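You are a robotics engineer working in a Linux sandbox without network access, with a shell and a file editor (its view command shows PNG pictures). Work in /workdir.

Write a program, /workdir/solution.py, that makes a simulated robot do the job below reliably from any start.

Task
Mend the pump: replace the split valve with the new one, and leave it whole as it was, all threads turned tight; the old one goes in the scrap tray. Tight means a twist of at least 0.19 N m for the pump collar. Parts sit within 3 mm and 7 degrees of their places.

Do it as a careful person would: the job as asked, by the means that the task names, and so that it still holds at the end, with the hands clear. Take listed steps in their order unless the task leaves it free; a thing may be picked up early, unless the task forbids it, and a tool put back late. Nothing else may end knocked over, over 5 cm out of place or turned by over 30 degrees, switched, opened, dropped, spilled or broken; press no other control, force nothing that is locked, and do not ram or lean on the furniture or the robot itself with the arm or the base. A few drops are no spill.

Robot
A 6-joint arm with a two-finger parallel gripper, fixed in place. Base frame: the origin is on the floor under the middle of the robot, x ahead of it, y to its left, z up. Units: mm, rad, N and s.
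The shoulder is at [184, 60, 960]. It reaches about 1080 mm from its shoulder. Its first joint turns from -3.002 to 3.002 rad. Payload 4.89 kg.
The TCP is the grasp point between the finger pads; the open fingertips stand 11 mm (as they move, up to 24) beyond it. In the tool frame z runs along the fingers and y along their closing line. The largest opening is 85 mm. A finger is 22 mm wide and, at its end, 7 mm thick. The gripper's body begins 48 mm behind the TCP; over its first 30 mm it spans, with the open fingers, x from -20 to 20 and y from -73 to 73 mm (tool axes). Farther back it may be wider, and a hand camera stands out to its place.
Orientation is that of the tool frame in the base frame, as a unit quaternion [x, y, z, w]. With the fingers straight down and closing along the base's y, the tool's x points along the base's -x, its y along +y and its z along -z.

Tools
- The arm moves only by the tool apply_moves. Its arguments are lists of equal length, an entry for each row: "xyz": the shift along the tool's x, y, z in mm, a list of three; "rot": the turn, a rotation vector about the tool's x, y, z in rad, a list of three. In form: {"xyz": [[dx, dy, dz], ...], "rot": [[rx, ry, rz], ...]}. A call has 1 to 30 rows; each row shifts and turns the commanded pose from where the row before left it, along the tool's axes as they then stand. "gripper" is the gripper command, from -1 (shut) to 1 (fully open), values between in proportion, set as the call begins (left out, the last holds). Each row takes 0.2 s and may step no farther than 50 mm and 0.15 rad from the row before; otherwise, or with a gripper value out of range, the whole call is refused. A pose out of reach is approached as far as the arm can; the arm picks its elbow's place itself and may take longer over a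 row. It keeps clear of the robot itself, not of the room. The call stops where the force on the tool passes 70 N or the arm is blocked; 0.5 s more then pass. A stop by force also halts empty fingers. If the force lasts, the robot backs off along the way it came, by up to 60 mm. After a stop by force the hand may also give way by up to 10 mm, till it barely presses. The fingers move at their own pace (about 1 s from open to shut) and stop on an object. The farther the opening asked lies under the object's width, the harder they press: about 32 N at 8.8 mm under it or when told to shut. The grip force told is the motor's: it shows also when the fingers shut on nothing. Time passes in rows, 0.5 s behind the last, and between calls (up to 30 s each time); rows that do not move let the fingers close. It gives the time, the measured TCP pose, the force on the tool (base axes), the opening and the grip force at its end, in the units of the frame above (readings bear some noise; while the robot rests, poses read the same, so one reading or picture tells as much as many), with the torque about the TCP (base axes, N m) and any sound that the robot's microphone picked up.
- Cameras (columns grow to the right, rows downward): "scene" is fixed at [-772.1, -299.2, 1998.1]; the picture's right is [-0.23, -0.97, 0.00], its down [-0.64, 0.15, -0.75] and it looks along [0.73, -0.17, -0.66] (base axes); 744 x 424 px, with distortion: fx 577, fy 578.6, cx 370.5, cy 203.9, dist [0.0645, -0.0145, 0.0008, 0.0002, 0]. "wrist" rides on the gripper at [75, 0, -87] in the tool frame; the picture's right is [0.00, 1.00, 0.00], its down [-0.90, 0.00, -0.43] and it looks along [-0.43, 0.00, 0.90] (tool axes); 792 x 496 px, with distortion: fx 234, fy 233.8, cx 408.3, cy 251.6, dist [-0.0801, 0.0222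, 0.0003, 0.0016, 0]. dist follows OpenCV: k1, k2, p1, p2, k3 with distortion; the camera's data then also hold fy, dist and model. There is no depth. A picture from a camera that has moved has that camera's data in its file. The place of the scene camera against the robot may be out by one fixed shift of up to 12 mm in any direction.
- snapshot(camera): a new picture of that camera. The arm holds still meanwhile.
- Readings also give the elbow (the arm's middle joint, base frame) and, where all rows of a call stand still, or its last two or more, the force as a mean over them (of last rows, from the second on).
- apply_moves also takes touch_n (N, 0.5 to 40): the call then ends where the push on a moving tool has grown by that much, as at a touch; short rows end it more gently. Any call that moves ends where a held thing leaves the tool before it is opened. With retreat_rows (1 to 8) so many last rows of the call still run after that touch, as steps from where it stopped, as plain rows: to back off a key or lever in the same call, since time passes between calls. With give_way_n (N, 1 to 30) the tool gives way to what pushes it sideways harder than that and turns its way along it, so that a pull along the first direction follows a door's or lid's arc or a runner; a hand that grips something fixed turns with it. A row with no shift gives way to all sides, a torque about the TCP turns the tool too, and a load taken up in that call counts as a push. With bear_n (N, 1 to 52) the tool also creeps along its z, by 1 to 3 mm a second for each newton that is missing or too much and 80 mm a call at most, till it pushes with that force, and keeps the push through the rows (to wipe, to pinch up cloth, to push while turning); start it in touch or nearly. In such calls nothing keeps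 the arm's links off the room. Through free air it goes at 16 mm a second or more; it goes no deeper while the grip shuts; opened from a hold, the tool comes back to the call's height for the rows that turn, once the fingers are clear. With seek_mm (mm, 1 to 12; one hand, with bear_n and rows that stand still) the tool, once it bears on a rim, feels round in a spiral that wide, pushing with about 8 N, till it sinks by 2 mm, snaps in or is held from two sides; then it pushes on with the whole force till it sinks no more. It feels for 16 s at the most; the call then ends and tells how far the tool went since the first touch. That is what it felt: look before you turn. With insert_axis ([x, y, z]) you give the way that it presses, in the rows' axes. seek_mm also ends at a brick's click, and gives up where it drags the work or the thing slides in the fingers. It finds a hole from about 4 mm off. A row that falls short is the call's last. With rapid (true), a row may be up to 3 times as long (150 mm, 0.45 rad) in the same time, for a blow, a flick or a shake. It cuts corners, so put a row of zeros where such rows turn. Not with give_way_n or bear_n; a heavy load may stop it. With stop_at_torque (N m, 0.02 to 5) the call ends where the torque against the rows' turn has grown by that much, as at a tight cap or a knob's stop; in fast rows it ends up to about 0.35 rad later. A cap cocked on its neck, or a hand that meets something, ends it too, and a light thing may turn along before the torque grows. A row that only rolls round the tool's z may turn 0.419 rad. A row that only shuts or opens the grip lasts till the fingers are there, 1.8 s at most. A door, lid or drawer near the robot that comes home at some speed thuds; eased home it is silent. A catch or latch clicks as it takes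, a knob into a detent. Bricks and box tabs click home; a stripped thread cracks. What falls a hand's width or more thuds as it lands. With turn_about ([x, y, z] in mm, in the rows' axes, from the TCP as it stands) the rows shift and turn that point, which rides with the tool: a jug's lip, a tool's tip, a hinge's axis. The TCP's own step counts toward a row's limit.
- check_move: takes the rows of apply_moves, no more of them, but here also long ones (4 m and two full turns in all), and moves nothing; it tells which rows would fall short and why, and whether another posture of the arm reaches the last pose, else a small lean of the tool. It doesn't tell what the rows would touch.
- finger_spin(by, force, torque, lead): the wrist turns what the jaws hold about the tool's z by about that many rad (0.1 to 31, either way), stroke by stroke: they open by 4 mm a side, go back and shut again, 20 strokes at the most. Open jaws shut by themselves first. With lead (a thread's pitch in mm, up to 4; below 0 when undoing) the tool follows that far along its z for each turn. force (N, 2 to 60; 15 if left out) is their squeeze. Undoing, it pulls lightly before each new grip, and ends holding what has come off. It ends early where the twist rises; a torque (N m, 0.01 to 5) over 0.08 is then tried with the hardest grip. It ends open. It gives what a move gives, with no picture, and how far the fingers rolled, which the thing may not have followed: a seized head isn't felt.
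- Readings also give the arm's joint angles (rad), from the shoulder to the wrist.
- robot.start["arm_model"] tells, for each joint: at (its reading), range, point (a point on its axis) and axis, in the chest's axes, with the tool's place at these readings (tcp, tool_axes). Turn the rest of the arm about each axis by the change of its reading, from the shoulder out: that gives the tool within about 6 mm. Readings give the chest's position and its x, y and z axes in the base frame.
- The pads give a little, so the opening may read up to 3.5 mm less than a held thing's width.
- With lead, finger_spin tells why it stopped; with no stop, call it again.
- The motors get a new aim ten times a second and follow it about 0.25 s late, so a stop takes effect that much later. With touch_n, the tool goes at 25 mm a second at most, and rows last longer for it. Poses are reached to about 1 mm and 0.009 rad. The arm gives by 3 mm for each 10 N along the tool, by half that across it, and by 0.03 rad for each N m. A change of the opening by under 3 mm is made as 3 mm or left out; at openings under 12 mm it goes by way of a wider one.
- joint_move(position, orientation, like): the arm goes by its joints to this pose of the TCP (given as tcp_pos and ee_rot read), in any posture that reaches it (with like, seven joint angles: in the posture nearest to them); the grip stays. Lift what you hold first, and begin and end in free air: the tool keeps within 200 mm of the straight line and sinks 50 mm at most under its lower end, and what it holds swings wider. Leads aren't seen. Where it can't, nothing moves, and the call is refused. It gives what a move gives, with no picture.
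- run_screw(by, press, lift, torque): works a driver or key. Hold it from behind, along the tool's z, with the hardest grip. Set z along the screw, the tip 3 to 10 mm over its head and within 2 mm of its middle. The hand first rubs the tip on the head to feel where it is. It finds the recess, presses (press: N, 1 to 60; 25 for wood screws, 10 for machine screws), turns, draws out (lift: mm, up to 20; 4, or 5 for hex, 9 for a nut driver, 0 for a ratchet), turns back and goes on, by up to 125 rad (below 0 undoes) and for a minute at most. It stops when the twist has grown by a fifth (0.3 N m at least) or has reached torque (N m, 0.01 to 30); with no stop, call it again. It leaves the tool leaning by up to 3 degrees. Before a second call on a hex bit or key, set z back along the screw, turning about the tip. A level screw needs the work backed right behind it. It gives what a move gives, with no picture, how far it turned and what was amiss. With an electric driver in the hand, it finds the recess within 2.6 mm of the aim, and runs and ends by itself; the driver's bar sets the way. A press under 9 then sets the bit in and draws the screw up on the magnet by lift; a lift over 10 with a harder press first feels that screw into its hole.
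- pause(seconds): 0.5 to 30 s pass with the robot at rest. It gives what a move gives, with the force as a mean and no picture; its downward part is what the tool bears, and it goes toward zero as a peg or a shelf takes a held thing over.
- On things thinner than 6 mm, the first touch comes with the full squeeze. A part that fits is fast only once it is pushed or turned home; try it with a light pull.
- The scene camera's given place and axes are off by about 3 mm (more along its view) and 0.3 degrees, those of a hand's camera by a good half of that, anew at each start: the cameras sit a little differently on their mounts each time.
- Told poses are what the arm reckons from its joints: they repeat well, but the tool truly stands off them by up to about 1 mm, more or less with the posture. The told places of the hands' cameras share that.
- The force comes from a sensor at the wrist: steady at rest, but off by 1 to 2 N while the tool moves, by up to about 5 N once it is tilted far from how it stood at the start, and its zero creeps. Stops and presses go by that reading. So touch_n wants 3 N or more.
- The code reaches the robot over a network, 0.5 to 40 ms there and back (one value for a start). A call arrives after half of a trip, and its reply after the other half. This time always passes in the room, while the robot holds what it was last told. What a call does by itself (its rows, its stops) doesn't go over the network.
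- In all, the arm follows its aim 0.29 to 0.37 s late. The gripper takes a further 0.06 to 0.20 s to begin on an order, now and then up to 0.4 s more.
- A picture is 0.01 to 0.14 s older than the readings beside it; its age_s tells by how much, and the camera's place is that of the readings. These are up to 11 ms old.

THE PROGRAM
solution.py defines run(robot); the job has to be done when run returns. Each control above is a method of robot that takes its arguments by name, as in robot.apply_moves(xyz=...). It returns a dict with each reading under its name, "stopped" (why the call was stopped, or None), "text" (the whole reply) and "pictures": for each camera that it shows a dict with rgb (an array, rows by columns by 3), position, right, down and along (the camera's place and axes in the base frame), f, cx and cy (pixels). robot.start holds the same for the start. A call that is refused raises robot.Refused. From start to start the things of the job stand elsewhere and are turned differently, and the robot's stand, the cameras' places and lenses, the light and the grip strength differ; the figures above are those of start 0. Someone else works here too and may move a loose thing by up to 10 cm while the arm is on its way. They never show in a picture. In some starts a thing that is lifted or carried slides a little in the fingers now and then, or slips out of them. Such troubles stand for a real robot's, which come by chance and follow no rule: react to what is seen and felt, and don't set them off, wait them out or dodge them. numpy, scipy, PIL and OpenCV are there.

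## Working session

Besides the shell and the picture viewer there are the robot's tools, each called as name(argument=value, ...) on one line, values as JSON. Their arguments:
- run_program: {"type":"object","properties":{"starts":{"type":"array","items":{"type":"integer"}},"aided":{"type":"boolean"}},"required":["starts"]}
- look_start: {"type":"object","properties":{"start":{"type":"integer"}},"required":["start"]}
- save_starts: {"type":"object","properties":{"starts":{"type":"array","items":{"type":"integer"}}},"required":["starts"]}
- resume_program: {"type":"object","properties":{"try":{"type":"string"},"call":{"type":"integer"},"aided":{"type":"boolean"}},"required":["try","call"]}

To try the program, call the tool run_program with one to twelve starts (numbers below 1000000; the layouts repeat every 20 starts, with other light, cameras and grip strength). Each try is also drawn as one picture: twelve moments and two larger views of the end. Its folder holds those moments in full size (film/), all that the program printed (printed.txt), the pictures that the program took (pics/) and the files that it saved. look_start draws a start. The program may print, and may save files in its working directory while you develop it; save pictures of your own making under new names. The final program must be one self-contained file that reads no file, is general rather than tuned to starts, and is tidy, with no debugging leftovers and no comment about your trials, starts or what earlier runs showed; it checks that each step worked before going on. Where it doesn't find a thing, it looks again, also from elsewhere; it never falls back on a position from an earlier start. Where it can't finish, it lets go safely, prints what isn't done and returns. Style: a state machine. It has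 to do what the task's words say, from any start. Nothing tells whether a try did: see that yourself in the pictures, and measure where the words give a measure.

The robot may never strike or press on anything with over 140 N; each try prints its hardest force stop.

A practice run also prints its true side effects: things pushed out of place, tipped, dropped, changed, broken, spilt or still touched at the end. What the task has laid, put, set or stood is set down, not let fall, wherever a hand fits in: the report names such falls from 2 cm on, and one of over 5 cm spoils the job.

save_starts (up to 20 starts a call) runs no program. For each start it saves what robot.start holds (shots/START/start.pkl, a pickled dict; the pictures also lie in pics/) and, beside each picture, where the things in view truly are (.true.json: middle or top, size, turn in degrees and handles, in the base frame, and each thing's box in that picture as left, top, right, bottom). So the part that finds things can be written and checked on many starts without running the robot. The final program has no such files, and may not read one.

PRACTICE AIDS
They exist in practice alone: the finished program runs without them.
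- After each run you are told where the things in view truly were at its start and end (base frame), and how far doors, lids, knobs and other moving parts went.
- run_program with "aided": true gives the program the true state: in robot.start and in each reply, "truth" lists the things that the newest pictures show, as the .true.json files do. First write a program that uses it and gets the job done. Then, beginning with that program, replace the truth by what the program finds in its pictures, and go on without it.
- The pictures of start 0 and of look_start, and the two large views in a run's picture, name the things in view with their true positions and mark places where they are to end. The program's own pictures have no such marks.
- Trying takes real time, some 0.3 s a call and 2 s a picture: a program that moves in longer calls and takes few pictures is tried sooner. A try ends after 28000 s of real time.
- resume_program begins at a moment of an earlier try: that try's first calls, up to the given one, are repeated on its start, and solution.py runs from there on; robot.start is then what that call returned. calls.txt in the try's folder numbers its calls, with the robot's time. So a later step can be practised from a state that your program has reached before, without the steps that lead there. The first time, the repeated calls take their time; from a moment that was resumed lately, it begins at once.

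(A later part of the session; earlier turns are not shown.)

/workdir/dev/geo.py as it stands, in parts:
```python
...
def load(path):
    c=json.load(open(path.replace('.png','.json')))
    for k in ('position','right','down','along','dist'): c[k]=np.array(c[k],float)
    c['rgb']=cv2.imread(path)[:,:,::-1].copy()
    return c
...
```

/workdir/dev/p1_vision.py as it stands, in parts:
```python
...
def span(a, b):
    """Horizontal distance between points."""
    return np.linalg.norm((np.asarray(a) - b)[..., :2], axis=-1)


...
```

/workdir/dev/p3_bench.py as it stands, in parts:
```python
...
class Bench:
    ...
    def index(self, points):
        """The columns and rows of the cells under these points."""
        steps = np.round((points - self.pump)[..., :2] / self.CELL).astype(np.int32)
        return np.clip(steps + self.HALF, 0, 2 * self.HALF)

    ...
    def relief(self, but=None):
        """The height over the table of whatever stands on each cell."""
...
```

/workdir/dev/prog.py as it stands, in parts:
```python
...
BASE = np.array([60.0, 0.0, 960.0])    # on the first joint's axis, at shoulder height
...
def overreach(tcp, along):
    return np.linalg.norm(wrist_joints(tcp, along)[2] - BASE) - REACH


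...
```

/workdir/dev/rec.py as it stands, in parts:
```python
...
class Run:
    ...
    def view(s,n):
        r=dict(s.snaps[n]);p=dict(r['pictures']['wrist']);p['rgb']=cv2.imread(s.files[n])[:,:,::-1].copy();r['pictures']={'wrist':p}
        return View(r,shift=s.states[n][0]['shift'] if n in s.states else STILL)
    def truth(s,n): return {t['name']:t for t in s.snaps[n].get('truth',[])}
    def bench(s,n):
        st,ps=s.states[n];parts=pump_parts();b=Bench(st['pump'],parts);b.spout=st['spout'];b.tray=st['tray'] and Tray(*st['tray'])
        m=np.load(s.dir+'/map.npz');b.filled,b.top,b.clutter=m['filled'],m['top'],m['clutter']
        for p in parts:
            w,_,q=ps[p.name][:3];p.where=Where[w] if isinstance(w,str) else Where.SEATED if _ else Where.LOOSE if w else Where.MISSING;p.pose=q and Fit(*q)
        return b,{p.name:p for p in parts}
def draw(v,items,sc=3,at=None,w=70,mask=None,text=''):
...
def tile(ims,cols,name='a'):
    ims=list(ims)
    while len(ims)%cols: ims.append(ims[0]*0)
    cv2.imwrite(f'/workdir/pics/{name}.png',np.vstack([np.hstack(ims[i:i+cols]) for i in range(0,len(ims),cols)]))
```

```bash
cd /workdir/dev; cat p1_vision.py
```

```text
"""Mend the sauce pump: strip it, swap the split valve for the new one, rebuild it.

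Units are mm, rad and N, in the robot's base frame unless a name says otherwise.
Every part is a solid of revolution; its pose is its foot (the middle of its
underside) and its axis (a unit vector from the foot towards its top).
"""
import collections
import enum
import functools
import itertools

import cv2
import numpy as np
from scipy.spatial.transform import Rotation

UP = np.array([0.0, 0.0, 1.0])
TOOL_X, TOOL_Y, TOOL_Z = np.eye(3)
STILL = np.zeros(3)
YAWS = np.linspace(0, 2 * np.pi, 24, endpoint=False)


# ---------------------------------------------------------------- geometry

def unit(v):
    return v / np.linalg.norm(v, axis=-1, keepdims=True)


def level(angle):
    """The horizontal unit vector with this bearing."""
    return np.array([np.cos(angle), np.sin(angle), 0.0])


def bearing(v):
    return np.arctan2(v[1], v[0])


def wrap(angle):
    return (angle + np.pi) % (2 * np.pi) - np.pi


def span(a, b):
    """Horizontal distance between points."""
    return np.linalg.norm((np.asarray(a) - b)[..., :2], axis=-1)


def at_height(point, z):
    return np.array([point[0], point[1], z])


def turn(rotvec):
    return Rotation.from_rotvec(rotvec).as_matrix()


def frame(z, x):
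    """A rotation matrix with this z axis, and its x axis as near to x as can be."""
    x = x - z * (x @ z)
    x = unit(x if np.linalg.norm(x) > 1e-6 else np.cross(z, [0.6, 0.8, 0.1]))
    return np.column_stack([x, np.cross(z, x), z])


def grid(*axes):
    return np.array(list(itertools.product(*axes)), float)


class Shape:
    """A solid of revolution, given by its anticlockwise (radius, height) profile."""

    CELLS_PER_MM = 4

    def __init__(self, profile):
        self.profile = np.array(profile, float)
        self.radius, self.height = self.profile.max(axis=0)
        sides = unit(np.roll(self.profile, -1, axis=0) - self.profile)
        self.normals = np.column_stack([sides[:, 1], -sides[:, 0]])
        cells = np.round(self.profile * self.CELLS_PER_MM).astype(np.int32)
        solid = cv2.fillPoly(np.zeros(cells.max(axis=0)[::-1] + 4, np.uint8), [cells], 1)
        self.solid = cv2.erode(solid, np.ones((5, 5), np.uint8)) > 0

    def outline(self, foot, axis, eye, step):
        """Points and tangents of the contours and sharp rims that show from eye."""
        axes = frame(axis, eye - foot)
        eye = (eye - foot) @ axes
        points, tangents = [], []
        for i, (r, h) in enumerate(self.profile):
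            before, after = self.normals[i - 1], self.normals[i]
            if r > 2 and before[0] * after[1] - before[1] * after[0] > 0:
                phi = np.linspace(0, 2 * np.pi, 2 * int(np.pi * r / step + 2), endpoint=False)
                facing = [n[0] * (eye[0] * np.cos(phi) - r) + n[1] * (eye[2] - h) > 0
                          for n in (before, after)]
                sharp = before @ after < 0.5
                phi = phi[facing[0] | facing[1] if sharp else facing[0] ^ facing[1]]
                points.append(np.column_stack([r * np.cos(phi), r * np.sin(phi), h + 0 * phi]))
                tangents.append(np.column_stack([-np.sin(phi), np.cos(phi), 0 * phi]))
            if after[0] > 0.1:
                cos = (r - after[1] / after[0] * (eye[2] - h)) / max(eye[0], 1e-6)
                r_end, h_end = self.profile[(i + 1) % len(self.profile)]
                count = max(1, round(np.hypot(r_end - r, h_end - h) / step))
                for sin in np.sqrt(1 - cos ** 2) * np.array([1, -1]) if abs(cos) < 1 else ():
                    start = np.array([r * cos, r * sin, h])
                    line = np.array([r_end * cos, r_end * sin, h_end]) - start
                    points.append(start + np.outer((np.arange(count) + 0.5) / count, line))
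                    tangents.append(np.tile(unit(line), (count, 1)))
        points, tangents = np.vstack(points), np.vstack(tangents)
        shown = ~self.hides(points, eye)
        return foot + points[shown] @ axes.T, tangents[shown] @ axes.T

    def hides(self, points, eye):
        """Which points the solid hides from eye, both in the solid's own frame."""
        depths = np.arange(1.0, np.hypot(2 * self.radius, self.height), 2.0)
        rays = points[:, None] + unit(eye - points)[:, None] * depths[:, None]
        col = (np.hypot(rays[..., 0], rays[..., 1]) * self.CELLS_PER_MM).astype(int)
        row = np.floor(rays[..., 2] * self.CELLS_PER_MM).astype(int)
        rows, cols = self.solid.shape
        inside = self.solid[np.clip(row, -1, rows - 1), np.minimum(col, cols - 1)]
        return inside.any(axis=1)

    def slices(self, foot, axis):
        """The outer surface, as point sets whose convex hulls make up the solid."""
        phi = np.linspace(0, 2 * np.pi, 24, endpoint=False)
        ring = np.column_stack([np.cos(phi), np.sin(phi), 0 * phi]) @ frame(axis, TOOL_X).T
        ends = zip(self.profile, np.roll(self.profile, -1, axis=0), self.normals)
        return [np.vstack([foot + h * axis + r * ring for r, h in (a, b)])
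                for a, b, normal in ends if normal[0] > 0.1]

    def rest(self, point, axis):
        """Where the foot is when the solid rests with its middle over point."""
        radii, heights = self.profile.T
        lowest = np.min(heights * axis[2] - radii * np.hypot(axis[0], axis[1]))
        return point - at_height(axis, 0) * self.height / 2 - lowest * UP


VALVE = Shape([(0, 0), (10, 0), (10, 23.5), (3.2, 33), (0, 34)])
VALVE_TOP = Shape([(0, 12), (10, 12), (10, 23.5), (3.2, 33), (0, 34)])    # over its pocket
BARREL = Shape([(11.5, 0), (19.5, 0), (19.5, 4), (15, 4), (15, 64), (11.5, 64)])
BARREL_MOUTH = Shape([(0, 63.9), (11.5, 63.9), (11.5, 64), (0, 64)])
COLLAR = Shape([(20.5, 0), (26, 0), (26, 19), (16.3, 19), (16.3, 13), (20.5, 13)])
PLUNGER = Shape([(0, 0), (10.8, 0), (10.8, 30), (14.5, 30), (14.5, 40), (5, 40), (5, 56),
                 (11, 56), (11, 70), (20, 70), (20, 77), (19.1, 79.1), (17, 80), (0, 80)])
# These have their foot on the table, under the pump.
KNOB = Shape([(0, 201), (20, 201), (20, 208), (19.1, 210.1), (17, 211), (0, 211)])
TANK = Shape([(0, 0), (81, 0), (78.5, 85), (0, 85)])
NECK = Shape([(0, 84), (19.7, 84), (19.7, 97), (0, 97)])
# The whole pump from its lid up.
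PUMP = Shape([(0, 84), (78.5, 84), (78.5, 85), (20, 85), (20, 88), (26, 88), (26, 107),
              (15, 107), (15, 171), (5, 171), (5, 187), (11, 187), (11, 201), (20, 201),
              (20, 208), (19.1, 210.1), (17, 211), (0, 211)])

WORKTOP = 750.0    # a usual table height, to aim the first look
# Heights over the table.
LID, NECK_TOP, SPOUT_TOP, TRAY_FLOOR, TRAY_RIM, CARD_TOP = 85, 97, 128, 4, 30, 270
TRAY_SIZE = np.array([130.0, 100.0])
LUG_RADIUS, LUG_TOP = 102, 8
HANG_LOW = 128.5    # the collar's lowest point when it has caught on the barrel's rim
# The spout's riser and arm, and points on the arm's edges; x runs out from the pump's axis.
SPOUT_BOXES = (((53, 67), (-7, 7), (LID, SPOUT_TOP)), ((53, 138), (-7, 7), (105, SPOUT_TOP)))
SPOUT_EDGES = grid(np.linspace(75, 115, 11), (-4.5, 4.5), (121,))


def fingertip(opening):
    """How far the fingertips stand beyond the TCP."""
    return np.sqrt(57.2 ** 2 - (opening / 2 - 5.5) ** 2) - 32.8


# ---------------------------------------------------------------- pictures

TABLE_COLOUR = (-0.18, -0.15, np.log(175))    # log red to green, blue to green, and green


class View:
    """One picture of the wrist camera, with its colours taken against the table's."""

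    def __init__(self, reply, shift=STILL):
        picture = reply["pictures"]["wrist"]
        self.tcp = np.array(reply["tcp_pos"], float)
        self.rot = Rotation.from_quat(reply["ee_rot"]).as_matrix()
        self.eye = np.array(picture["position"], float) + self.rot @ shift
        self.axes = np.array([picture[k] for k in ("right", "down", "along")], float)
        self.focal = np.array([picture["f"], picture.get("fy", picture["f"])])
        self.centre = np.array([picture["cx"], picture["cy"]])
        self.dist = np.array(picture.get("dist", np.zeros(5)), float)
        self.rgb = np.asarray(picture["rgb"])
        self.size = self.rgb.shape[:2]
        self.clear = ~self.mask(self.hand_solids(reply["opening"]), grow=1)
        self.measure_colours()

    def hand_solids(self, opening):
        half, tip = opening / 2, fingertip(opening)
        solids = [np.vstack([grid((-9, 9), (-60, 60), (-48,)),
                             grid((-22, 22), (-60, 60), (-56, -75))])]
        for side in (np.array([1, 1, 1]), np.array([1, -1, 1])):
            pad = grid((-11, 11), (half, half + 7.5), (tip, tip - 38))
            back = grid((-8, 8), (half + 7, half + 15), (tip - 20, tip - 38))
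            links = np.vstack([grid((-19, 19), (half + 1, half + 28), (tip - 40, tip - 46)),
                               grid((-22, 22), (5, 90), (-75,))])
            solids += [np.vstack([pad, back]) * side, links * side]
        return [self.tcp + solid @ self.rot.T for solid in solids]

    def measure_colours(self):
        """Sets redness, blueness and lightness as log ratios to the green table top."""
        r, g, b = np.log(cv2.GaussianBlur(np.float32(self.rgb), (0, 0), 0.8) + 8).transpose(2, 0, 1)
        red, blue = r - g, b - g
        green = (self.clear & (g > np.log(70)) & (red < -0.02) & (red > -0.42)
                 & (blue < 0.02) & (red + blue < -0.14))
        enough = green.sum() > 1500
        usual = [np.median(c[green]) for c in (red, blue, g)] if enough else TABLE_COLOUR
        self.red, self.blue, self.light = red - usual[0], blue - usual[1], g - usual[2]
        self.white = np.exp(usual[2])
        tint = np.hypot(self.red, self.blue)
        self.table = enough & self.clear & (tint < 0.085) & (self.light > -0.75)

    def project(self, points):
        local = (points - self.eye) @ self.axes.T
        flat = np.clip(local[..., :2] / np.maximum(local[..., 2:], 1.0), -4, 4)
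        x, y = flat[..., 0], flat[..., 1]
        k1, k2, p1, p2, k3 = self.dist
        r2 = np.minimum(x * x + y * y, 4.5)
        radial = 1 + r2 * (k1 + r2 * (k2 + r2 * k3))
        bent = np.stack([x * radial + 2 * p1 * x * y + p2 * (r2 + 2 * x * x),
                         y * radial + p1 * (r2 + 2 * y * y) + 2 * p2 * x * y], axis=-1)
        return np.where(local[..., 2:] > 1.0, bent * self.focal + self.centre, -1e3)

    def rays(self, pixels):
        flat = ((np.reshape(pixels, (-1, 1, 2)) - self.centre) / self.focal).astype(float)
        flat = cv2.undistortPointsIter(flat, np.eye(3), self.dist, None, None, (3, 30, 1e-6))
        return unit(np.column_stack([flat[:, 0], np.ones(len(flat))]) @ self.axes)

    def pixel_size(self, point):
        return max((point - self.eye) @ self.axes[2], 50.0) / self.focal[0]

    def sample(self, image, pixels):
        """The image at the nearest pixels; zero outside the picture."""
        col, row = np.moveaxis(np.round(pixels).astype(int), -1, 0)
        inside = (col >= 0) & (row >= 0) & (col < self.size[1]) & (row < self.size[0])
        return image[row * inside, col * inside] * inside

    def mask(self, solids, grow=0):
        """The pixels that these convex point sets cover."""
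        image = np.zeros(self.size, np.uint8)
        for solid in solids:
            ahead = solid[(solid - self.eye) @ self.axes[2] > 5]
            if len(ahead) > 2:
                hull = cv2.convexHull(np.round(self.project(ahead) * 4).astype(np.int32))
                cv2.fillConvexPoly(image, hull, 1, shift=2)
        return cv2.dilate(image, np.ones((2 * grow + 1,) * 2, np.uint8)) > 0

    def blobs(self, mask, least=12):
        """The outer contours of the patches of a mask."""
        mask = cv2.morphologyEx((mask & self.clear).astype(np.uint8), cv2.MORPH_CLOSE,
                                np.ones((3, 3), np.uint8))
        contours, nesting = cv2.findContours(mask, cv2.RETR_CCOMP, cv2.CHAIN_APPROX_NONE)
        return [c for i, c in enumerate(contours)
                if nesting[0, i, 3] < 0 and cv2.contourArea(c) >= least]

    @functools.lru_cache(maxsize=2)
    def gradients(self, blur, zoom):
        """The products xx, xy and yy of the slopes of the enlarged log picture."""
        gain = 0.145 * zoom * np.hypot(blur, 0.8)
        products = 0
        for channel in cv2.split(np.log(self.rgb / self.white + 0.15, dtype=np.float32)):
            fine = cv2.resize(channel, None, fx=zoom, fy=zoom, interpolation=cv2.INTER_CUBIC)
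            fine = cv2.GaussianBlur(fine, (0, 0), zoom * blur)
            dx, dy = (cv2.Sobel(fine, cv2.CV_32F, *d, scale=gain) for d in ((1, 0), (0, 1)))
            products += cv2.merge([dx * dx, dx * dy, dy * dy])
        return products

    def edge_strength(self, points, tangents, blur):
        """How strongly the picture shows an edge along each tangent (arrays of n by m)."""
        pixels = self.project(points)
        tx, ty = np.moveaxis(unit(self.project(points + 0.3 * tangents) - pixels + 1e-9), -1, 0)
        zoom = 2 if blur < 1.5 else 1
        where = (zoom * (pixels + 0.5) - 0.5).astype(np.float32)
        products = cv2.remap(self.gradients(blur, zoom), where, None, cv2.INTER_LINEAR)
        xx, xy, yy = np.moveaxis(products, -1, 0)
        along = np.maximum(xx * tx * tx + 2 * xy * tx * ty + yy * ty * ty, 0)
        across = np.maximum(xx + yy - along, 0)
        return np.maximum(np.sqrt(across) - np.sqrt(along), 0)


def is_blue(view):
    return view.blue - view.red > 0.7


def is_brown(view):
    return (view.red > 0.25) & (view.red < 0.9) & (view.blue < -0.1) & (view.light < -0.3)


def is_dark(view):
    return view.light < -0.8


def is_black(view):
    return is_dark(view) & (np.hypot(view.red, view.blue) < 0.45)


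def is_red(view, purity=0.62):
    """Red plastic, which glare makes pale but not orange like brick or wood."""
    return (view.red > 0.5) & (view.red + view.blue > purity)


def is_steel(view):
    return ~view.table & (np.hypot(view.red, view.blue) < 0.45)


class Fit:
    """A shape's pose as one view shows it.

    shown is the share of its outline that is in view, support the share of that
    on which the picture has an edge, and score the strength of those edges.
    """

    def __init__(self, foot, axis, score=0.0, support=0.0, shown=0.0):
        self.foot, self.axis = foot, axis
        self.score, self.support, self.shown = score, support, shown

    def middle(self, shape):
        return self.foot + self.axis * shape.height / 2

    def clarity(self):
        return self.score * self.support * self.shown


def best_step(view, shape, pose, freedoms, steps, blur, usable, cost=None):
    """The best of the poses that these steps along the freedoms lead to.

    A freedom is a shift and a turn about the shape's middle, as one row of six.
    """
    middle = pose.middle(shape)
    spacing = max(1.5 * blur, 1.5) * view.pixel_size(middle)
    points, tangents = shape.outline(pose.foot, pose.axis, view.eye, spacing)
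    keep = view.sample(usable, view.project(points))
    if keep.sum() < max(12, 0.25 * len(keep)):
        return Fit(pose.foot, pose.axis)
    points, tangents = points[keep] - middle, tangents[keep]
    fits = []
    for moves in np.array_split(steps @ freedoms, len(steps) // 150 + 1):
        turns = turn(-moves[:, 3:])    # transposed, to act on rows
        middles, axes = middle + moves[:, :3], pose.axis @ turns
        strength = view.edge_strength(points @ turns + middles[:, None], tangents @ turns, blur)
        feet = middles - axes * shape.height / 2
        scores = np.log1p(strength / 0.04).mean(axis=1) - (cost(feet, axes) if cost else 0)
        best = np.argmax(scores)
        support = (strength[best] > 0.025).mean()
        fits.append(Fit(feet[best], axes[best], scores[best], support, keep.mean()))
    return max(fits, key=lambda found: found.score)


def fit(view, shape, pose, freedoms, reach, usable=None, cost=None):
    """Fits the shape's edges to the picture, from pose and up to reach steps away."""
    usable = view.clear if usable is None else usable
    pixel = view.pixel_size(pose.middle(shape))
    starts = [pose]
    if reach > 2 * pixel:
        count = min(int(np.ceil(reach / (2 * pixel))), 12)
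        wide = grid(*[np.linspace(-reach, reach, 2 * count + 1)] * len(freedoms))
        starts.append(best_step(view, shape, pose, freedoms, wide, 1.6, usable, cost))
    near = grid(*[(0, -1, 1, -2, 2)] * len(freedoms))
    fits = []
    for found in starts:
        for size in (0.9, 0.7, 0.4, 0.25, 0.12):
            found = best_step(view, shape, found, freedoms, near * size * pixel, 0.6, usable, cost)
        fits.append(found)
    return max(fits, key=lambda found: found.score)


SLIDE = np.eye(6)[:2]
SHIFT = np.eye(6)[:3]


def slide_and_swing(shape):
    return np.vstack([SLIDE, np.r_[STILL, UP * 2 / shape.height]])


def centroid(contour):
    moments = cv2.moments(contour)
    return np.array([moments["m10"], moments["m01"]]) / moments["m00"]


def fit_pump(view, foot, reach):
    """Fits the whole pump sideways and along the line of sight to its knob."""
    ray = unit(foot + PUMP.height * UP - view.eye)
    return fit(view, PUMP, Fit(foot, UP), np.vstack([SLIDE, np.r_[4 * ray, STILL]]), reach)


def sight_pump(view):
    """The best fit of the whole pump under any red patch that could be its knob."""
    guesses = []
    for purity in (0.65, 0.95, 1.2):
        for blob in view.blobs(is_red(view, purity), least=60):
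            _, (width, length), _ = cv2.minAreaRect(blob)
            if width * length > 1.7 * cv2.contourArea(blob) or not 0.5 < width / length < 2:
                continue
            ray = view.rays(centroid(blob))[0]
            distance = 0.93 * 20 / np.sqrt(1 - np.median(view.rays(blob) @ ray) ** 2)
            foot = view.eye + ray * distance - (PUMP.height - 5) * UP
            if (ray[2] < -0.4 and abs(foot[2] - WORKTOP) < 150
                    and all(np.linalg.norm(foot - other) > 15 for other, _ in guesses)):
                guesses.append((foot, 0.035 * distance))
    fits = [fit_pump(view, foot, reach) for foot, reach in guesses]
    return max(fits, key=lambda found: found.score, default=None)
```

```bash
cd /workdir/runs/034_start79; ls; ls pics | wc -l; grep -n -i "stop" calls.txt | head; cat printed.txt | tail -20; grep -n -i "force" log.txt | head
```

```text
calls.txt
film
film.png
log.txt
map.npz
pics
printed.txt
rec.pkl
solution.py
362
Trying to unscrew the collar: the collar slipped out of the fingers.
Trying to lift the barrel off: the barrel slipped out of the fingers.
Trying to lift the barrel off: something is in the hand's way.
Trying to lift the barrel off: something is in the hand's way.
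Trying to lift the barrel off: something is in the hand's way.
Trying to lift the barrel off: the barrel is not where it was.
Trying to lift the barrel off: the barrel cannot be gripped from above.
Trying to lift the barrel off: something is in the hand's way.
Trying to lift the barrel off: something is in the hand's way.
Trying to lift the barrel off: the arm was stopped: stopped in row 4: the force on the tool passed its limit at 70 N (the readings are from after the stop); the commanded pose is now the measured one.
Not done: lift the barrel off; put the split valve in the scrap tray; fit the new valve; put the barrel back; put the collar back; tighten the collar; put the plunger back; check the finished work.
calls 739 clock 2300.0
43: 38 t134 finge 0 {'force': 30, 'by': -12, 'lead': -2.0} (569.8 -495.4 861.0) j-2.57 F(0 0 0) Tz0.01 op64.9 0.1 fingers rolled: -12.008 strokes: 6
44: 39 t183 finge 0 {'force': 30, 'by': -12, 'lead': -2.0} (569.8 -495.2 870.0) j-2.57 F(0 -0 -1) Tz0.00 op51.7 31.5 fingers rolled: -9.425 strokes: 4 stopped: it has come off its thread and is still held
1135: 739 t2300 apply 5  (591.6 -839.3 1010.6) j0.30 F(1 0 0) Tz-0.11 op56.1 0.1 stopped in row 4: the force on the tool passed its limit at 70 N (the readings are from after the stop); the commanded pose is now the measured one
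1136:M BARREL_OFF @739 the arm was stopped: stopped in row 4: the force on the tool passed its limit at 70 N (the readings are from after the stop); the commanded pose is now the measured one
```

```bash
cd /workdir/dev; cat rec.py; cat harness.py; cat ed.py; cat sm.sh
```

```text
import pickle,glob,sys
exec(open('/workdir/dev/prog.py').read())
NAMES={'plunger':'pump plunger','collar':'pump collar','barrel':'pump barrel','split valve':'split valve','new valve':'new valve'}
class Run:
    def __init__(s,name):
        s.dir=glob.glob(f'/workdir/runs/{name}')[0]; s.rec=pickle.load(open(s.dir+'/rec.pkl','rb'))
        s.snaps={r[0]:r[3] for r in s.rec if r[1]=='snapshot' and r[2]['camera']=='wrist'}
        s.files=dict(zip(sorted(s.snaps),sorted(glob.glob(s.dir+'/pics/*_wrist.png'))[1:]))
        s.states={r[0]:r[2:] for r in s.rec if r[1]=='state'}
        s.grips={r[0]:r[2:] for r in s.rec if r[1]=='grip'}
    def view(s,n):
        r=dict(s.snaps[n]);p=dict(r['pictures']['wrist']);p['rgb']=cv2.imread(s.files[n])[:,:,::-1].copy();r['pictures']={'wrist':p}
        return View(r,shift=s.states[n][0]['shift'] if n in s.states else STILL)
    def truth(s,n): return {t['name']:t for t in s.snaps[n].get('truth',[])}
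    def bench(s,n):
        st,ps=s.states[n];parts=pump_parts();b=Bench(st['pump'],parts);b.spout=st['spout'];b.tray=st['tray'] and Tray(*st['tray'])
        m=np.load(s.dir+'/map.npz');b.filled,b.top,b.clutter=m['filled'],m['top'],m['clutter']
        for p in parts:
            w,_,q=ps[p.name][:3];p.where=Where[w] if isinstance(w,str) else Where.SEATED if _ else Where.LOOSE if w else Where.MISSING;p.pose=q and Fit(*q)
        return b,{p.name:p for p in parts}
def draw(v,items,sc=3,at=None,w=70,mask=None,text=''):
    im=cv2.resize(v.rgb.astype(np.uint8)[:,:,::-1],None,fx=sc,fy=sc,interpolation=cv2.INTER_CUBIC)
    if mask is not None:
        cs,_=cv2.findContours(cv2.resize(mask.astype(np.uint8),None,fx=sc,fy=sc,interpolation=cv2.INTER_NEAREST),cv2.RETR_LIST,1);cv2.drawContours(im,cs,-1,(255,0,255),1)
    for sh,f in items:
        if f is None: continue
        p,_=sh.outline(f.foot,f.axis,v.eye,3*v.pixel_size(f.foot))
        for u in v.project(p): cv2.circle(im,tuple(np.round((u+0.5)*sc-0.5).astype(int).tolist()),1 if sc>2 else 0,(0,255,255),-1)
    if at is not None:
        x,y=np.clip(v.project(np.array(at,float)),0,[791,495]).astype(int);W=int(w*sc);im=cv2.copyMakeBorder(im,*[W]*4,0);im=im[int(y*sc):int(y*sc)+2*W,int(x*sc):int(x*sc)+2*W]
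    im=np.ascontiguousarray(im);cv2.putText(im,text,(3,15),0,0.5,(0,255,255),1)
    return im
def tile(ims,cols,name='a'):
    ims=list(ims)
    while len(ims)%cols: ims.append(ims[0]*0)
    cv2.imwrite(f'/workdir/pics/{name}.png',np.vstack([np.hstack(ims[i:i+cols]) for i in range(0,len(ims),cols)]))


# ======== development harness ========
import pickle as _pk, time as _tm, traceback as _tb
_LOG = open('log.txt', 'w'); _REC = []; _TRUTH = {}; _N = [0]; _JOB = []; _PREV = {}
_NAMES = {'plunger': 'pump plunger', 'collar': 'pump collar', 'barrel': 'pump barrel', 'split valve': 'split valve', 'new valve': 'new valve'}
def _f(v, d=1): return '(' + ' '.join(f'{x:.{d}f}' for x in np.ravel(v)) + ')'
def _log(*a): print(*a, file=_LOG, flush=True)
class _Robot:
    def __init__(s, r):
        _PREV.update(r.start); s.r = r; s.start = r.start; s.Refused = r.Refused
    def __getattr__(s, name):
        def call(**k):
            r = getattr(s.r, name)(**k); _N[0] += 1
            if name == 'snapshot':
                _TRUTH.clear(); _TRUTH.update({t['name']: t for t in r.get('truth', [])})
                if _N[0] == 1: _log('keys', list(r), r['text'][:300])
                _PREV.update(r); r0, r = r, dict(_PREV)
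            else: _PREV.update(r); r0 = r
            lite = {a: b for a, b in r.items() if a != 'pictures'}
            lite['pictures'] = {c: {a: b for a, b in p.items() if a != 'rgb'} for c, p in r.get('pictures', {}).items()}
            _REC.append((_N[0], name, k, lite))
            skip = ('clock', 'tcp_pos', 'ee_rot', 'force:', 'wrist_torque', 'opening', 'finger_force', 'joint angles', 'elbow', 'chest', 'joints allow', 'truth', 'pictures', 'mean', 'stops so far')
            ex = [l[:150].replace("the force on the tool changed by as much as was asked; the commanded pose now lies on the row's line, as far along as the tool got", 'touch') for l in r['text'].split('\n') if not l.startswith(skip)]
            o = {a: (round(b, 2) if isinstance(b, float) else b) for a, b in k.items() if a not in ('xyz', 'rot', 'insert_axis')}
            if name != 'snapshot': _log(f" {_N[0]} t{r['clock']:.0f} {name[:5]} {len(k.get('xyz', []))} {o or ''} {_f(r['tcp_pos'])} j{r['joint angles'][6]:.2f} F{_f(r['force'],0)} Tz{r['wrist_torque'][2]:.2f} op{r['opening']} {r['finger_force']}", *ex)
            return r0
        return call
def _err(part, f):
    t = _TRUTH.get(_NAMES[part.name])
    if not t or f is None: return ''
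    h = 33 if part.name == 'plunger' else part.shape.height / 2
    return f"err{_f(f.foot + f.axis * h - np.array(t['centre']))} truetilt {t.get('tilt')}"
def _fit(f): return 'None' if f is None else f'{_f(f.foot)} ax{_f(f.axis,2)} sc{f.score:.2f} su{f.support:.2f}'
def _wrap(cls, name, after):
    old = getattr(cls, name)
    def new(self, *a, **k):
        t = _tm.process_time(); r = old(self, *a, **k); after(self, r, _tm.process_time() - t, *a, **k); return r
    setattr(cls, name, new)
_LAST = []
_wrap(Looks, 'matches', lambda s, r, t, v, f, u, *a: _LAST.append((f, s.coloured(v, f, u), r)))
def _show(tag):
    def after(s, r, t, view, part, *a):
        best = max(_LAST, key=lambda e: (e[0] is r, e[0].score), default=(None, 0, 0)); _LAST.clear()
        _log(f'V {tag} @{_N[0]} {part.name}', 'OK' if r else 'NO', _fit(best[0]), f'col{best[1]:.2f}', _err(part, best[0]), f'{t:.1f}s')
    return after
_wrap(Bench, 'confirm', _show('confirm'))
_se = Bench.search
def _search(s, view, part, *a):
    t = _tm.process_time(); _LAST.clear()
    for f in _se(s, view, part, *a):
        _show('search')(s, f, _tm.process_time() - t, view, part); yield f; t = _tm.process_time()
    _show('search')(s, None, _tm.process_time() - t, view, part)
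Bench.search = _search
_wrap(Bench, 'sight_tray', lambda s, r, t, v: _log('V tray', r and _f(r.middle), _TRUTH.get('spump scrap', {}).get('top')))
_wrap(Job, 'place_pump', lambda s, r, t: _log('V pump', _f(s.bench.pump), 'shift', _f(s.camera_shift), 'last', _f(s.sightings[-1][1]), _TRUTH.get('pump barrel', {}).get('centre')))
_wrap(Job, 'collar_is_tight', lambda s, r, t: _log('V tight', r))
_wrap(Job, 'feel_collar', lambda s, r, t: _log('V collar height', round(r, 2)))
_wrap(Planner, 'rearrangement', lambda s, r, t: _log('V rearrange', round(r[0], 1), r[1] and r[1].tilt, r[2], f'{t:.1f}s'))
_wrap(Planner, 'push', lambda s, r, t: _log('V rearr push', _f(r[0].tcp, 0), _f(r[1].tcp, 0), f'{t:.1f}s'))
_cg = Handler.has_slid
def _check_grip(s, part, view):
    before = part.in_hand; r = _cg(s, part, view); a = part.in_hand
    _log(f'V grip @{_N[0]} {part.name} was', _f(before.foot), 'd', _f(a.foot - before.foot), 'dtilt', _f(np.degrees(a.axis[0] - before.axis[0])), 'prior', _err(part, Fit(s.arm.pose.tcp + s.arm.pose.rot @ before.foot, s.arm.pose.rot @ before.axis)), 'now', _err(part, part.held_at(s.arm.pose)))
    _REC.append((_N[0], 'grip', part.name, (before.foot, before.axis, s.camera_shift)))
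    return r
Handler.has_slid = _check_grip
_lk = Handler.look
def _look(s):
    v = _lk(s)
    if s.bench: _REC.append((_N[0], 'state', dict(shift=s.camera_shift, pump=s.bench.pump, spout=s.bench.spout, tray=s.bench.tray and tuple(s.bench.tray)), {p.name: (p.where.name, 0, p.pose and (p.pose.foot, p.pose.axis)) for p in s.parts}))
    return v
Handler.look = _look
for _s in list(State)[:-1]:
    def _mk(s, old):
        def new(self):
            _log('S', s.name)
            try: return old(self)
            except Mishap as m:
                _log('M', s.name, f'@{_N[0]}', m); raise
        return new
    setattr(Job, _s.name.lower(), _mk(_s, getattr(Job, _s.name.lower())))
def run(robot):
    job = Job(_Robot(robot)); _JOB.append(job)
    try: job.run()
    except Exception:
        _tb.print_exc(file=_LOG); print(_tb.format_exc()[-700:])
    print('calls', _N[0], 'clock', _REC and [r for r in _REC if r[1] not in ('state', 'grip')][-1][3]['clock'])
    _pk.dump(_REC, open('rec.pkl', 'wb'))
    if job.bench: np.savez_compressed('map.npz', filled=job.bench.filled, top=job.bench.top, clutter=job.bench.clutter)
def sub(fn,*pairs):
    s=open(fn).read()
    for a,b in zip(pairs[::2],pairs[1::2]):
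        assert s.count(a)==1,(fn,s.count(a),a)
        s=s.replace(a,b)
    open(fn,'w').write(s)
def between(fn,a,b,new):
    s=open(fn).read();i=s.index(a);j=s.index(b,i) if b else len(s)
    open(fn,'w').write(s[:i]+new+s[j:])
#!/bin/bash
# summary of a batch
for d in /workdir/runs/$1_start*; do echo "== ${d##*/}"; grep -E '^(M|V (tight F|collar h|rearr)|V .* NO )|seek|passed its limit|Traceback' $d/log.txt | sed -E 's/truetilt/tt/g; s/\{.bear_n.: 8, //; s/the tool went since the first touch//; s/Grasp.*tilt=/tilt=/; s/np.float64//' | cut -c1-${2:-130}; done
```

```bash
cd /workdir/runs/034_start79; sed -n 1105,1140p log.txt | cut -c1-220; cd /workdir/dev; cat > t1.py <<'E'
from rec import *
R=Run('034_start79')
ns=sorted(R.snaps)[-4:]
print(ns)
for n in ns:
    print(n,{k:(t.get('centre') or t.get('top'),t.get('size')) for k,t in R.truth(n).items()})
ims=[draw(R.view(n),[],sc=1,text=str(n)) for n in ns]
tile(ims,2)
E
python3 t1.py
```

```text
V tray None [313.0, -447.0, 744.0]
V confirm @723 plunger OK (436.0 -657.2 740.8) ax(0.00 -0.00 1.00) sc1.56 su0.82 col0.81 err(-1.0 -2.2 0.8) truetilt 0 0.1s
V search @723 barrel NO (556.6 -505.5 845.6) ax(-0.89 -0.44 -0.07) sc0.98 su0.49 col1.00 err(-35.0 86.5 86.2) truetilt 94 3.8s
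 724 t2246 apply 30  (558.5 -540.6 940.4) j2.27 F(0 -0 -1) Tz-0.02 op51.9 0.0
 725 t2247 apply 2  (558.4 -540.6 940.4) j2.40 F(1 0 -1) Tz-0.02 op51.9 0.0
V tray (313.8 -447.9 740.8) [313.0, -447.0, 744.0]
V confirm @726 plunger OK (437.6 -656.3 740.8) ax(0.00 -0.00 1.00) sc1.25 su0.72 col0.53 err(0.6 -1.3 0.8) truetilt 0 0.1s
V search @726 barrel NO (536.4 -582.3 760.6) ax(0.58 -0.81 -0.07) sc1.03 su0.55 col0.82 err(-8.2 -2.3 1.2) truetilt 94 3.6s
V search @726 barrel OK None col0.00  0.0s
 727 t2257 apply 27  (601.7 -527.2 940.4) j-0.70 F(1 -0 -1) Tz-0.03 op51.9 0.1
V tray None [313.0, -447.0, 744.0]
V search @728 barrel NO (565.6 -585.1 845.6) ax(0.62 0.78 -0.07) sc0.75 su0.41 col0.81 err(22.5 45.9 86.2) truetilt 94 2.9s
 729 t2264 apply 19  (601.7 -527.5 940.4) j1.50 F(0 -0 -1) Tz-0.01 op51.9 0.1
V tray None [313.0, -447.0, 744.0]
V search @730 barrel NO (626.7 -441.3 845.6) ax(-0.61 -0.79 -0.07) sc0.90 su0.50 col1.00 err(44.1 139.5 86.2) truetilt 94 3.3s
 731 t2274 apply 30  (601.8 -527.7 940.6) j-2.27 F(1 0 -1) Tz-0.02 op51.9 0.0
 732 t2275 apply 2  (601.7 -527.5 940.5) j-2.40 F(0 0 -1) Tz-0.01 op51.9 0.1
V tray (309.4 -449.1 740.8) [313.0, -447.0, 744.0]
V search @733 barrel OK (571.7 -611.2 760.6) ax(0.63 0.77 -0.07) sc1.21 su0.77 col0.51 err(28.8 19.6 1.2) truetilt 94 2.9s
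V search @733 barrel OK None col0.00  0.0s
V search @733 barrel OK None col0.00  0.0s
V search @733 barrel OK None col0.00  0.0s
V search @733 barrel NO None col0.00  0.0s
 734 t2279 apply 3  (601.7 -527.4 1001.1) j-2.40 F(0 0 -1) Tz-0.02 op51.9 0.1
 735 t2284 apply 22  (557.2 -581.8 1000.9) j0.00 F(0 0 -1) Tz-0.01 op51.9 0.0
V tray None [313.0, -447.0, 744.0]
V confirm @736 plunger OK (435.9 -655.0 740.8) ax(0.00 -0.00 1.00) sc1.68 su0.91 col0.68 err(-1.1 -0.0 0.8) truetilt 0 0.1s
V search @736 barrel OK (703.8 -954.4 760.6) ax(-0.94 -0.33 -0.07) sc1.70 su0.79 col0.45 err(110.7 -359.0 1.2) truetilt 94 10.5s
 737 t2296 apply 2  (557.3 -581.2 1027.9) j-0.00 F(0 -0 -1) Tz-0.03 op51.9 0.0
 738 t2299 apply 10  (589.4 -832.9 1028.1) j0.30 F(1 0 -1) Tz-0.08 op51.9 0.1
 739 t2300 apply 5  (591.6 -839.3 1010.6) j0.30 F(1 0 0) Tz-0.11 op56.1 0.1 stopped in row 4: the force on the tool passed its limit at 70 N (the readings are from after the stop); the commanded pose is now the measured 
M BARREL_OFF @739 the arm was stopped: stopped in row 4: the force on the tool passed its limit at 70 N (the readings are from after the stop); the commanded pose is now the measured one
[728, 730, 733, 736]
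728 {'pump barrel': ([563.0, -606.0, 757.0], [39.0, 39.0, 64.0]), 'pump plunger': ([437.0, -655.0, 773.0], [29.0, 29.0, 66.0]), 'pump collar': ([319.0, -614.0, 749.0], [52.0, 52.0, 19.0]), 'plunger top': ([437.0, -655.0, 808.0], [40.0, 40.0, 24.0]), 'split valve': ([570.0, -495.0, 842.0], [20.0, 20.0, 34.0]), 'spump scrap': ([313.0, -447.0, 744.0], [124.0, 94.0]), 'plunger rest': ([840.0, -565.0, 754.0], [60.0, 60.0, 28.0]), 'sauce pump leaflet': ([834.0, -770.0, 873.0], [420.0, 193.0, 265.0]), 'scrap tray': ([313.0, -447.0, 755.0], [130.0, 100.0, 30.0])}
730 {'new valve': ([799.0, -466.0, 757.0], [20.0, 20.0, 34.0]), 'pump barrel': ([563.0, -606.0, 757.0], [39.0, 39.0, 64.0]), 'pump plunger': ([437.0, -655.0, 773.0], [29.0, 29.0, 66.0]), 'pump collar': ([319.0, -614.0, 749.0], [52.0, 52.0, 19.0]), 'plunger top': ([437.0, -655.0, 808.0], [40.0, 40.0, 24.0]), 'split valve': ([570.0, -495.0, 842.0], [20.0, 20.0, 34.0]), 'spump scrap': ([313.0, -447.0, 744.0], [124.0, 94.0]), 'plunger rest': ([840.0, -565.0, 754.0], [60.0, 60.0, 28.0]), 'sauce pump leaflet': ([834.0, -770.0, 873.0], [420.0, 193.0, 265.0]), 'scrap tray': ([313.0, -447.0, 755.0], [130.0, 100.0, 30.0])}
733 {'new valve': ([799.0, -466.0, 757.0], [20.0, 20.0, 34.0]), 'pump barrel': ([563.0, -606.0, 757.0], [39.0, 39.0, 64.0]), 'pump plunger': ([437.0, -655.0, 773.0], [29.0, 29.0, 66.0]), 'pump collar': ([319.0, -614.0, 749.0], [52.0, 52.0, 19.0]), 'plunger top': ([437.0, -655.0, 808.0], [40.0, 40.0, 24.0]), 'split valve': ([570.0, -495.0, 842.0], [20.0, 20.0, 34.0]), 'spump scrap': ([313.0, -447.0, 744.0], [124.0, 94.0]), 'plunger rest': ([840.0, -565.0, 754.0], [60.0, 60.0, 28.0]), 'sauce pump leaflet': ([834.0, -770.0, 873.0], [420.0, 193.0, 265.0]), 'scrap tray': ([313.0, -447.0, 755.0], [130.0, 100.0, 30.0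])}
736 {'new valve': ([799.0, -466.0, 757.0], [20.0, 20.0, 34.0]), 'pump barrel': ([563.0, -606.0, 757.0], [39.0, 39.0, 64.0]), 'pump plunger': ([437.0, -655.0, 773.0], [29.0, 29.0, 66.0]), 'pump collar': ([319.0, -614.0, 749.0], [52.0, 52.0, 19.0]), 'plunger top': ([437.0, -655.0, 808.0], [40.0, 40.0, 24.0]), 'split valve': ([570.0, -495.0, 842.0], [20.0, 20.0, 34.0]), 'spump scrap': ([313.0, -447.0, 744.0], [124.0, 94.0]), 'plunger rest': ([840.0, -565.0, 754.0], [60.0, 60.0, 28.0]), 'sauce pump leaflet': ([834.0, -770.0, 873.0], [420.0, 193.0, 265.0]), 'scrap tray': ([313.0, -447.0, 755.0], [130.0, 100.0, 30.0])}
```

View /workdir/runs/034_start79/film.png

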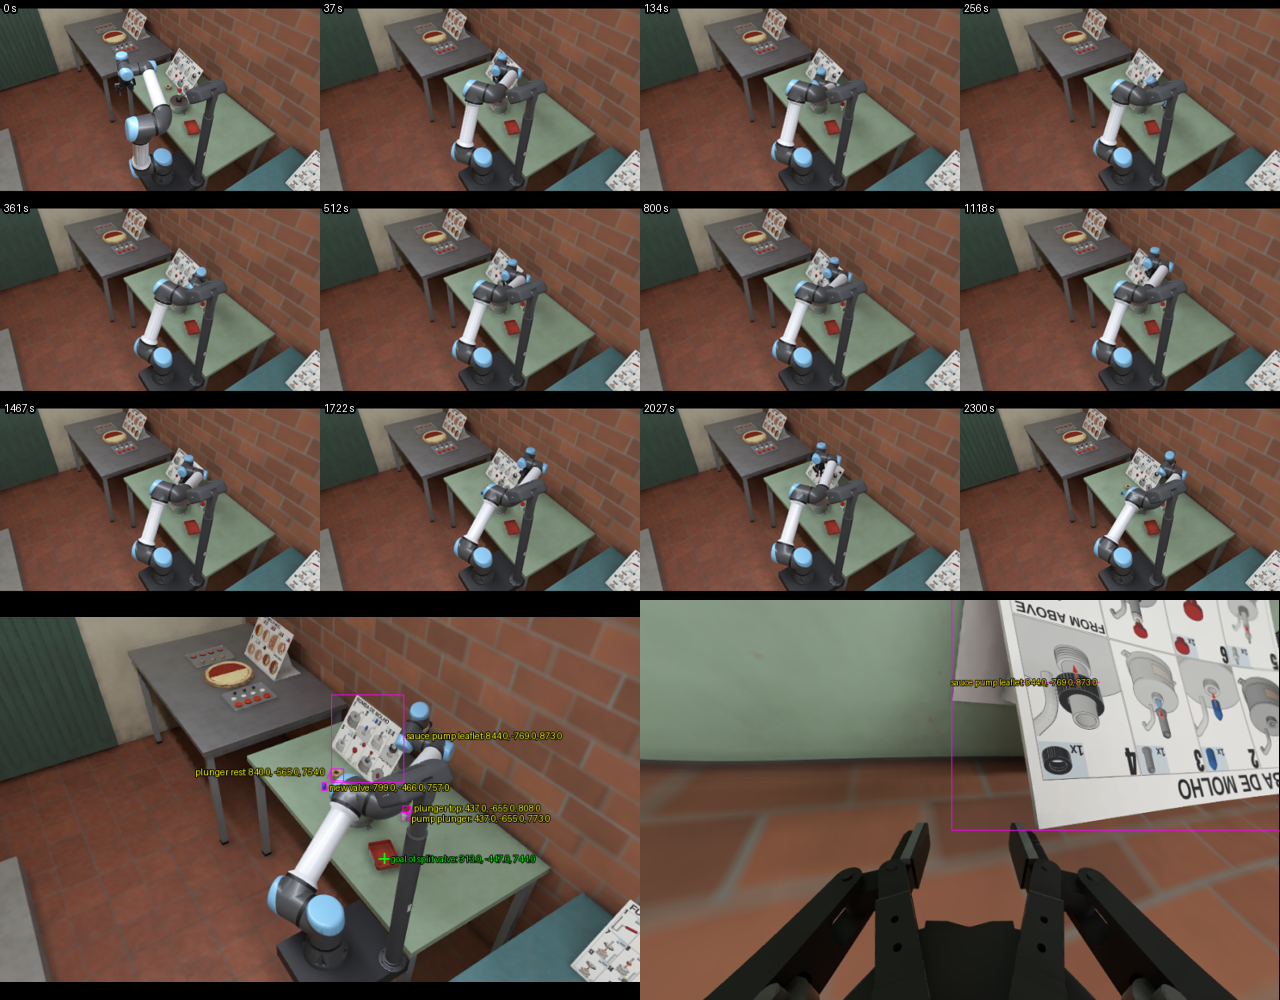

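```bash
cd /workdir/dev; cat > t1.py <<'E'
from rec import *
R=Run('034_start79')
b,ps=R.bench(736)
im=cv2.applyColorMap(np.uint8(b.relief()/270*255),cv2.COLORMAP_JET)
im[~b.top]//=2
im=cv2.resize(im,None,fx=3,fy=3,interpolation=0)
for p,c in (((592,-839,0),(255,255,255)),((703,-954,0),(255,0,255)),((834,-770,0),(0,0,0)),((563,-606,0),(0,255,255))):
    cv2.circle(im,tuple((b.index(np.array(p,float))*3).tolist()),5,c,-1)
tile([im[::-1]],1)
print(R.truth(736)['sauce pump leaflet'], b.pump, b.spout)
E
python3 t1.py
```

```text
{'name': 'sauce pump leaflet', 'centre': [834.0, -770.0, 873.0], 'size': [420.0, 193.0, 265.0], 'yaw': -179.0, 'tilt': 0, 'foot_top_z': [740.0, 1005.0]} [ 570.60312546 -495.54326931  740.79695811] 4.71238898038469
```

View /workdir/pics/a.png

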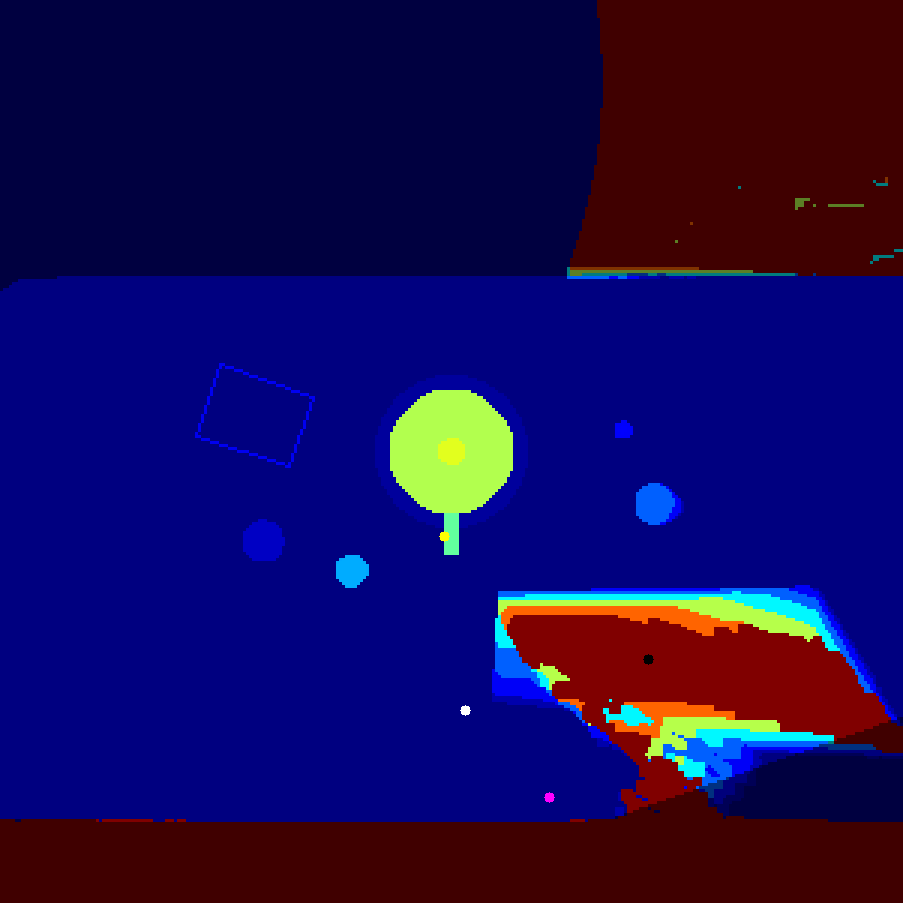

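```bash
cd /workdir/dev; cat > t1.py <<'E'
from rec import *
import json
for tilt in (0,0.2,0.35,0.5,0.65,0.78,1.1):
    r=500
    while overreach(np.array([60+r,0,760.]),np.array([np.sin(tilt),0,-np.cos(tilt)]))<0: r+=2
    print(tilt,r)
out={}
for f in sorted(glob.glob('/workdir/shots/*/pics/*scene*.true.json')+glob.glob('/workdir/shots/*/*scene*.true.json')):
    d=json.load(open(f)); d=d if isinstance(d,list) else d.get('things',d)
    for t in d:
        if t['name'] in('new valve','scrap tray','pump barrel'):
            out.setdefault(t['name'],[]).append(round(float(span(np.array(t.get('centre') or t.get('top')),BASE))))
for k,v in out.items(): print(k,sorted(set(v)))
E
python3 t1.py
```

```text
0 918
0.2 964
0.35 996
0.5 1022
0.65 1042
0.78 1054
1.1 1062
new valve [626, 641, 647, 656, 672, 682, 694, 699, 710, 733, 740, 749, 842, 865, 873, 874, 882, 893, 952]
pump barrel [610, 643, 676, 711, 713, 714, 720, 746, 752, 784, 792, 817, 854]
scrap tray [514, 539, 551, 591]
```

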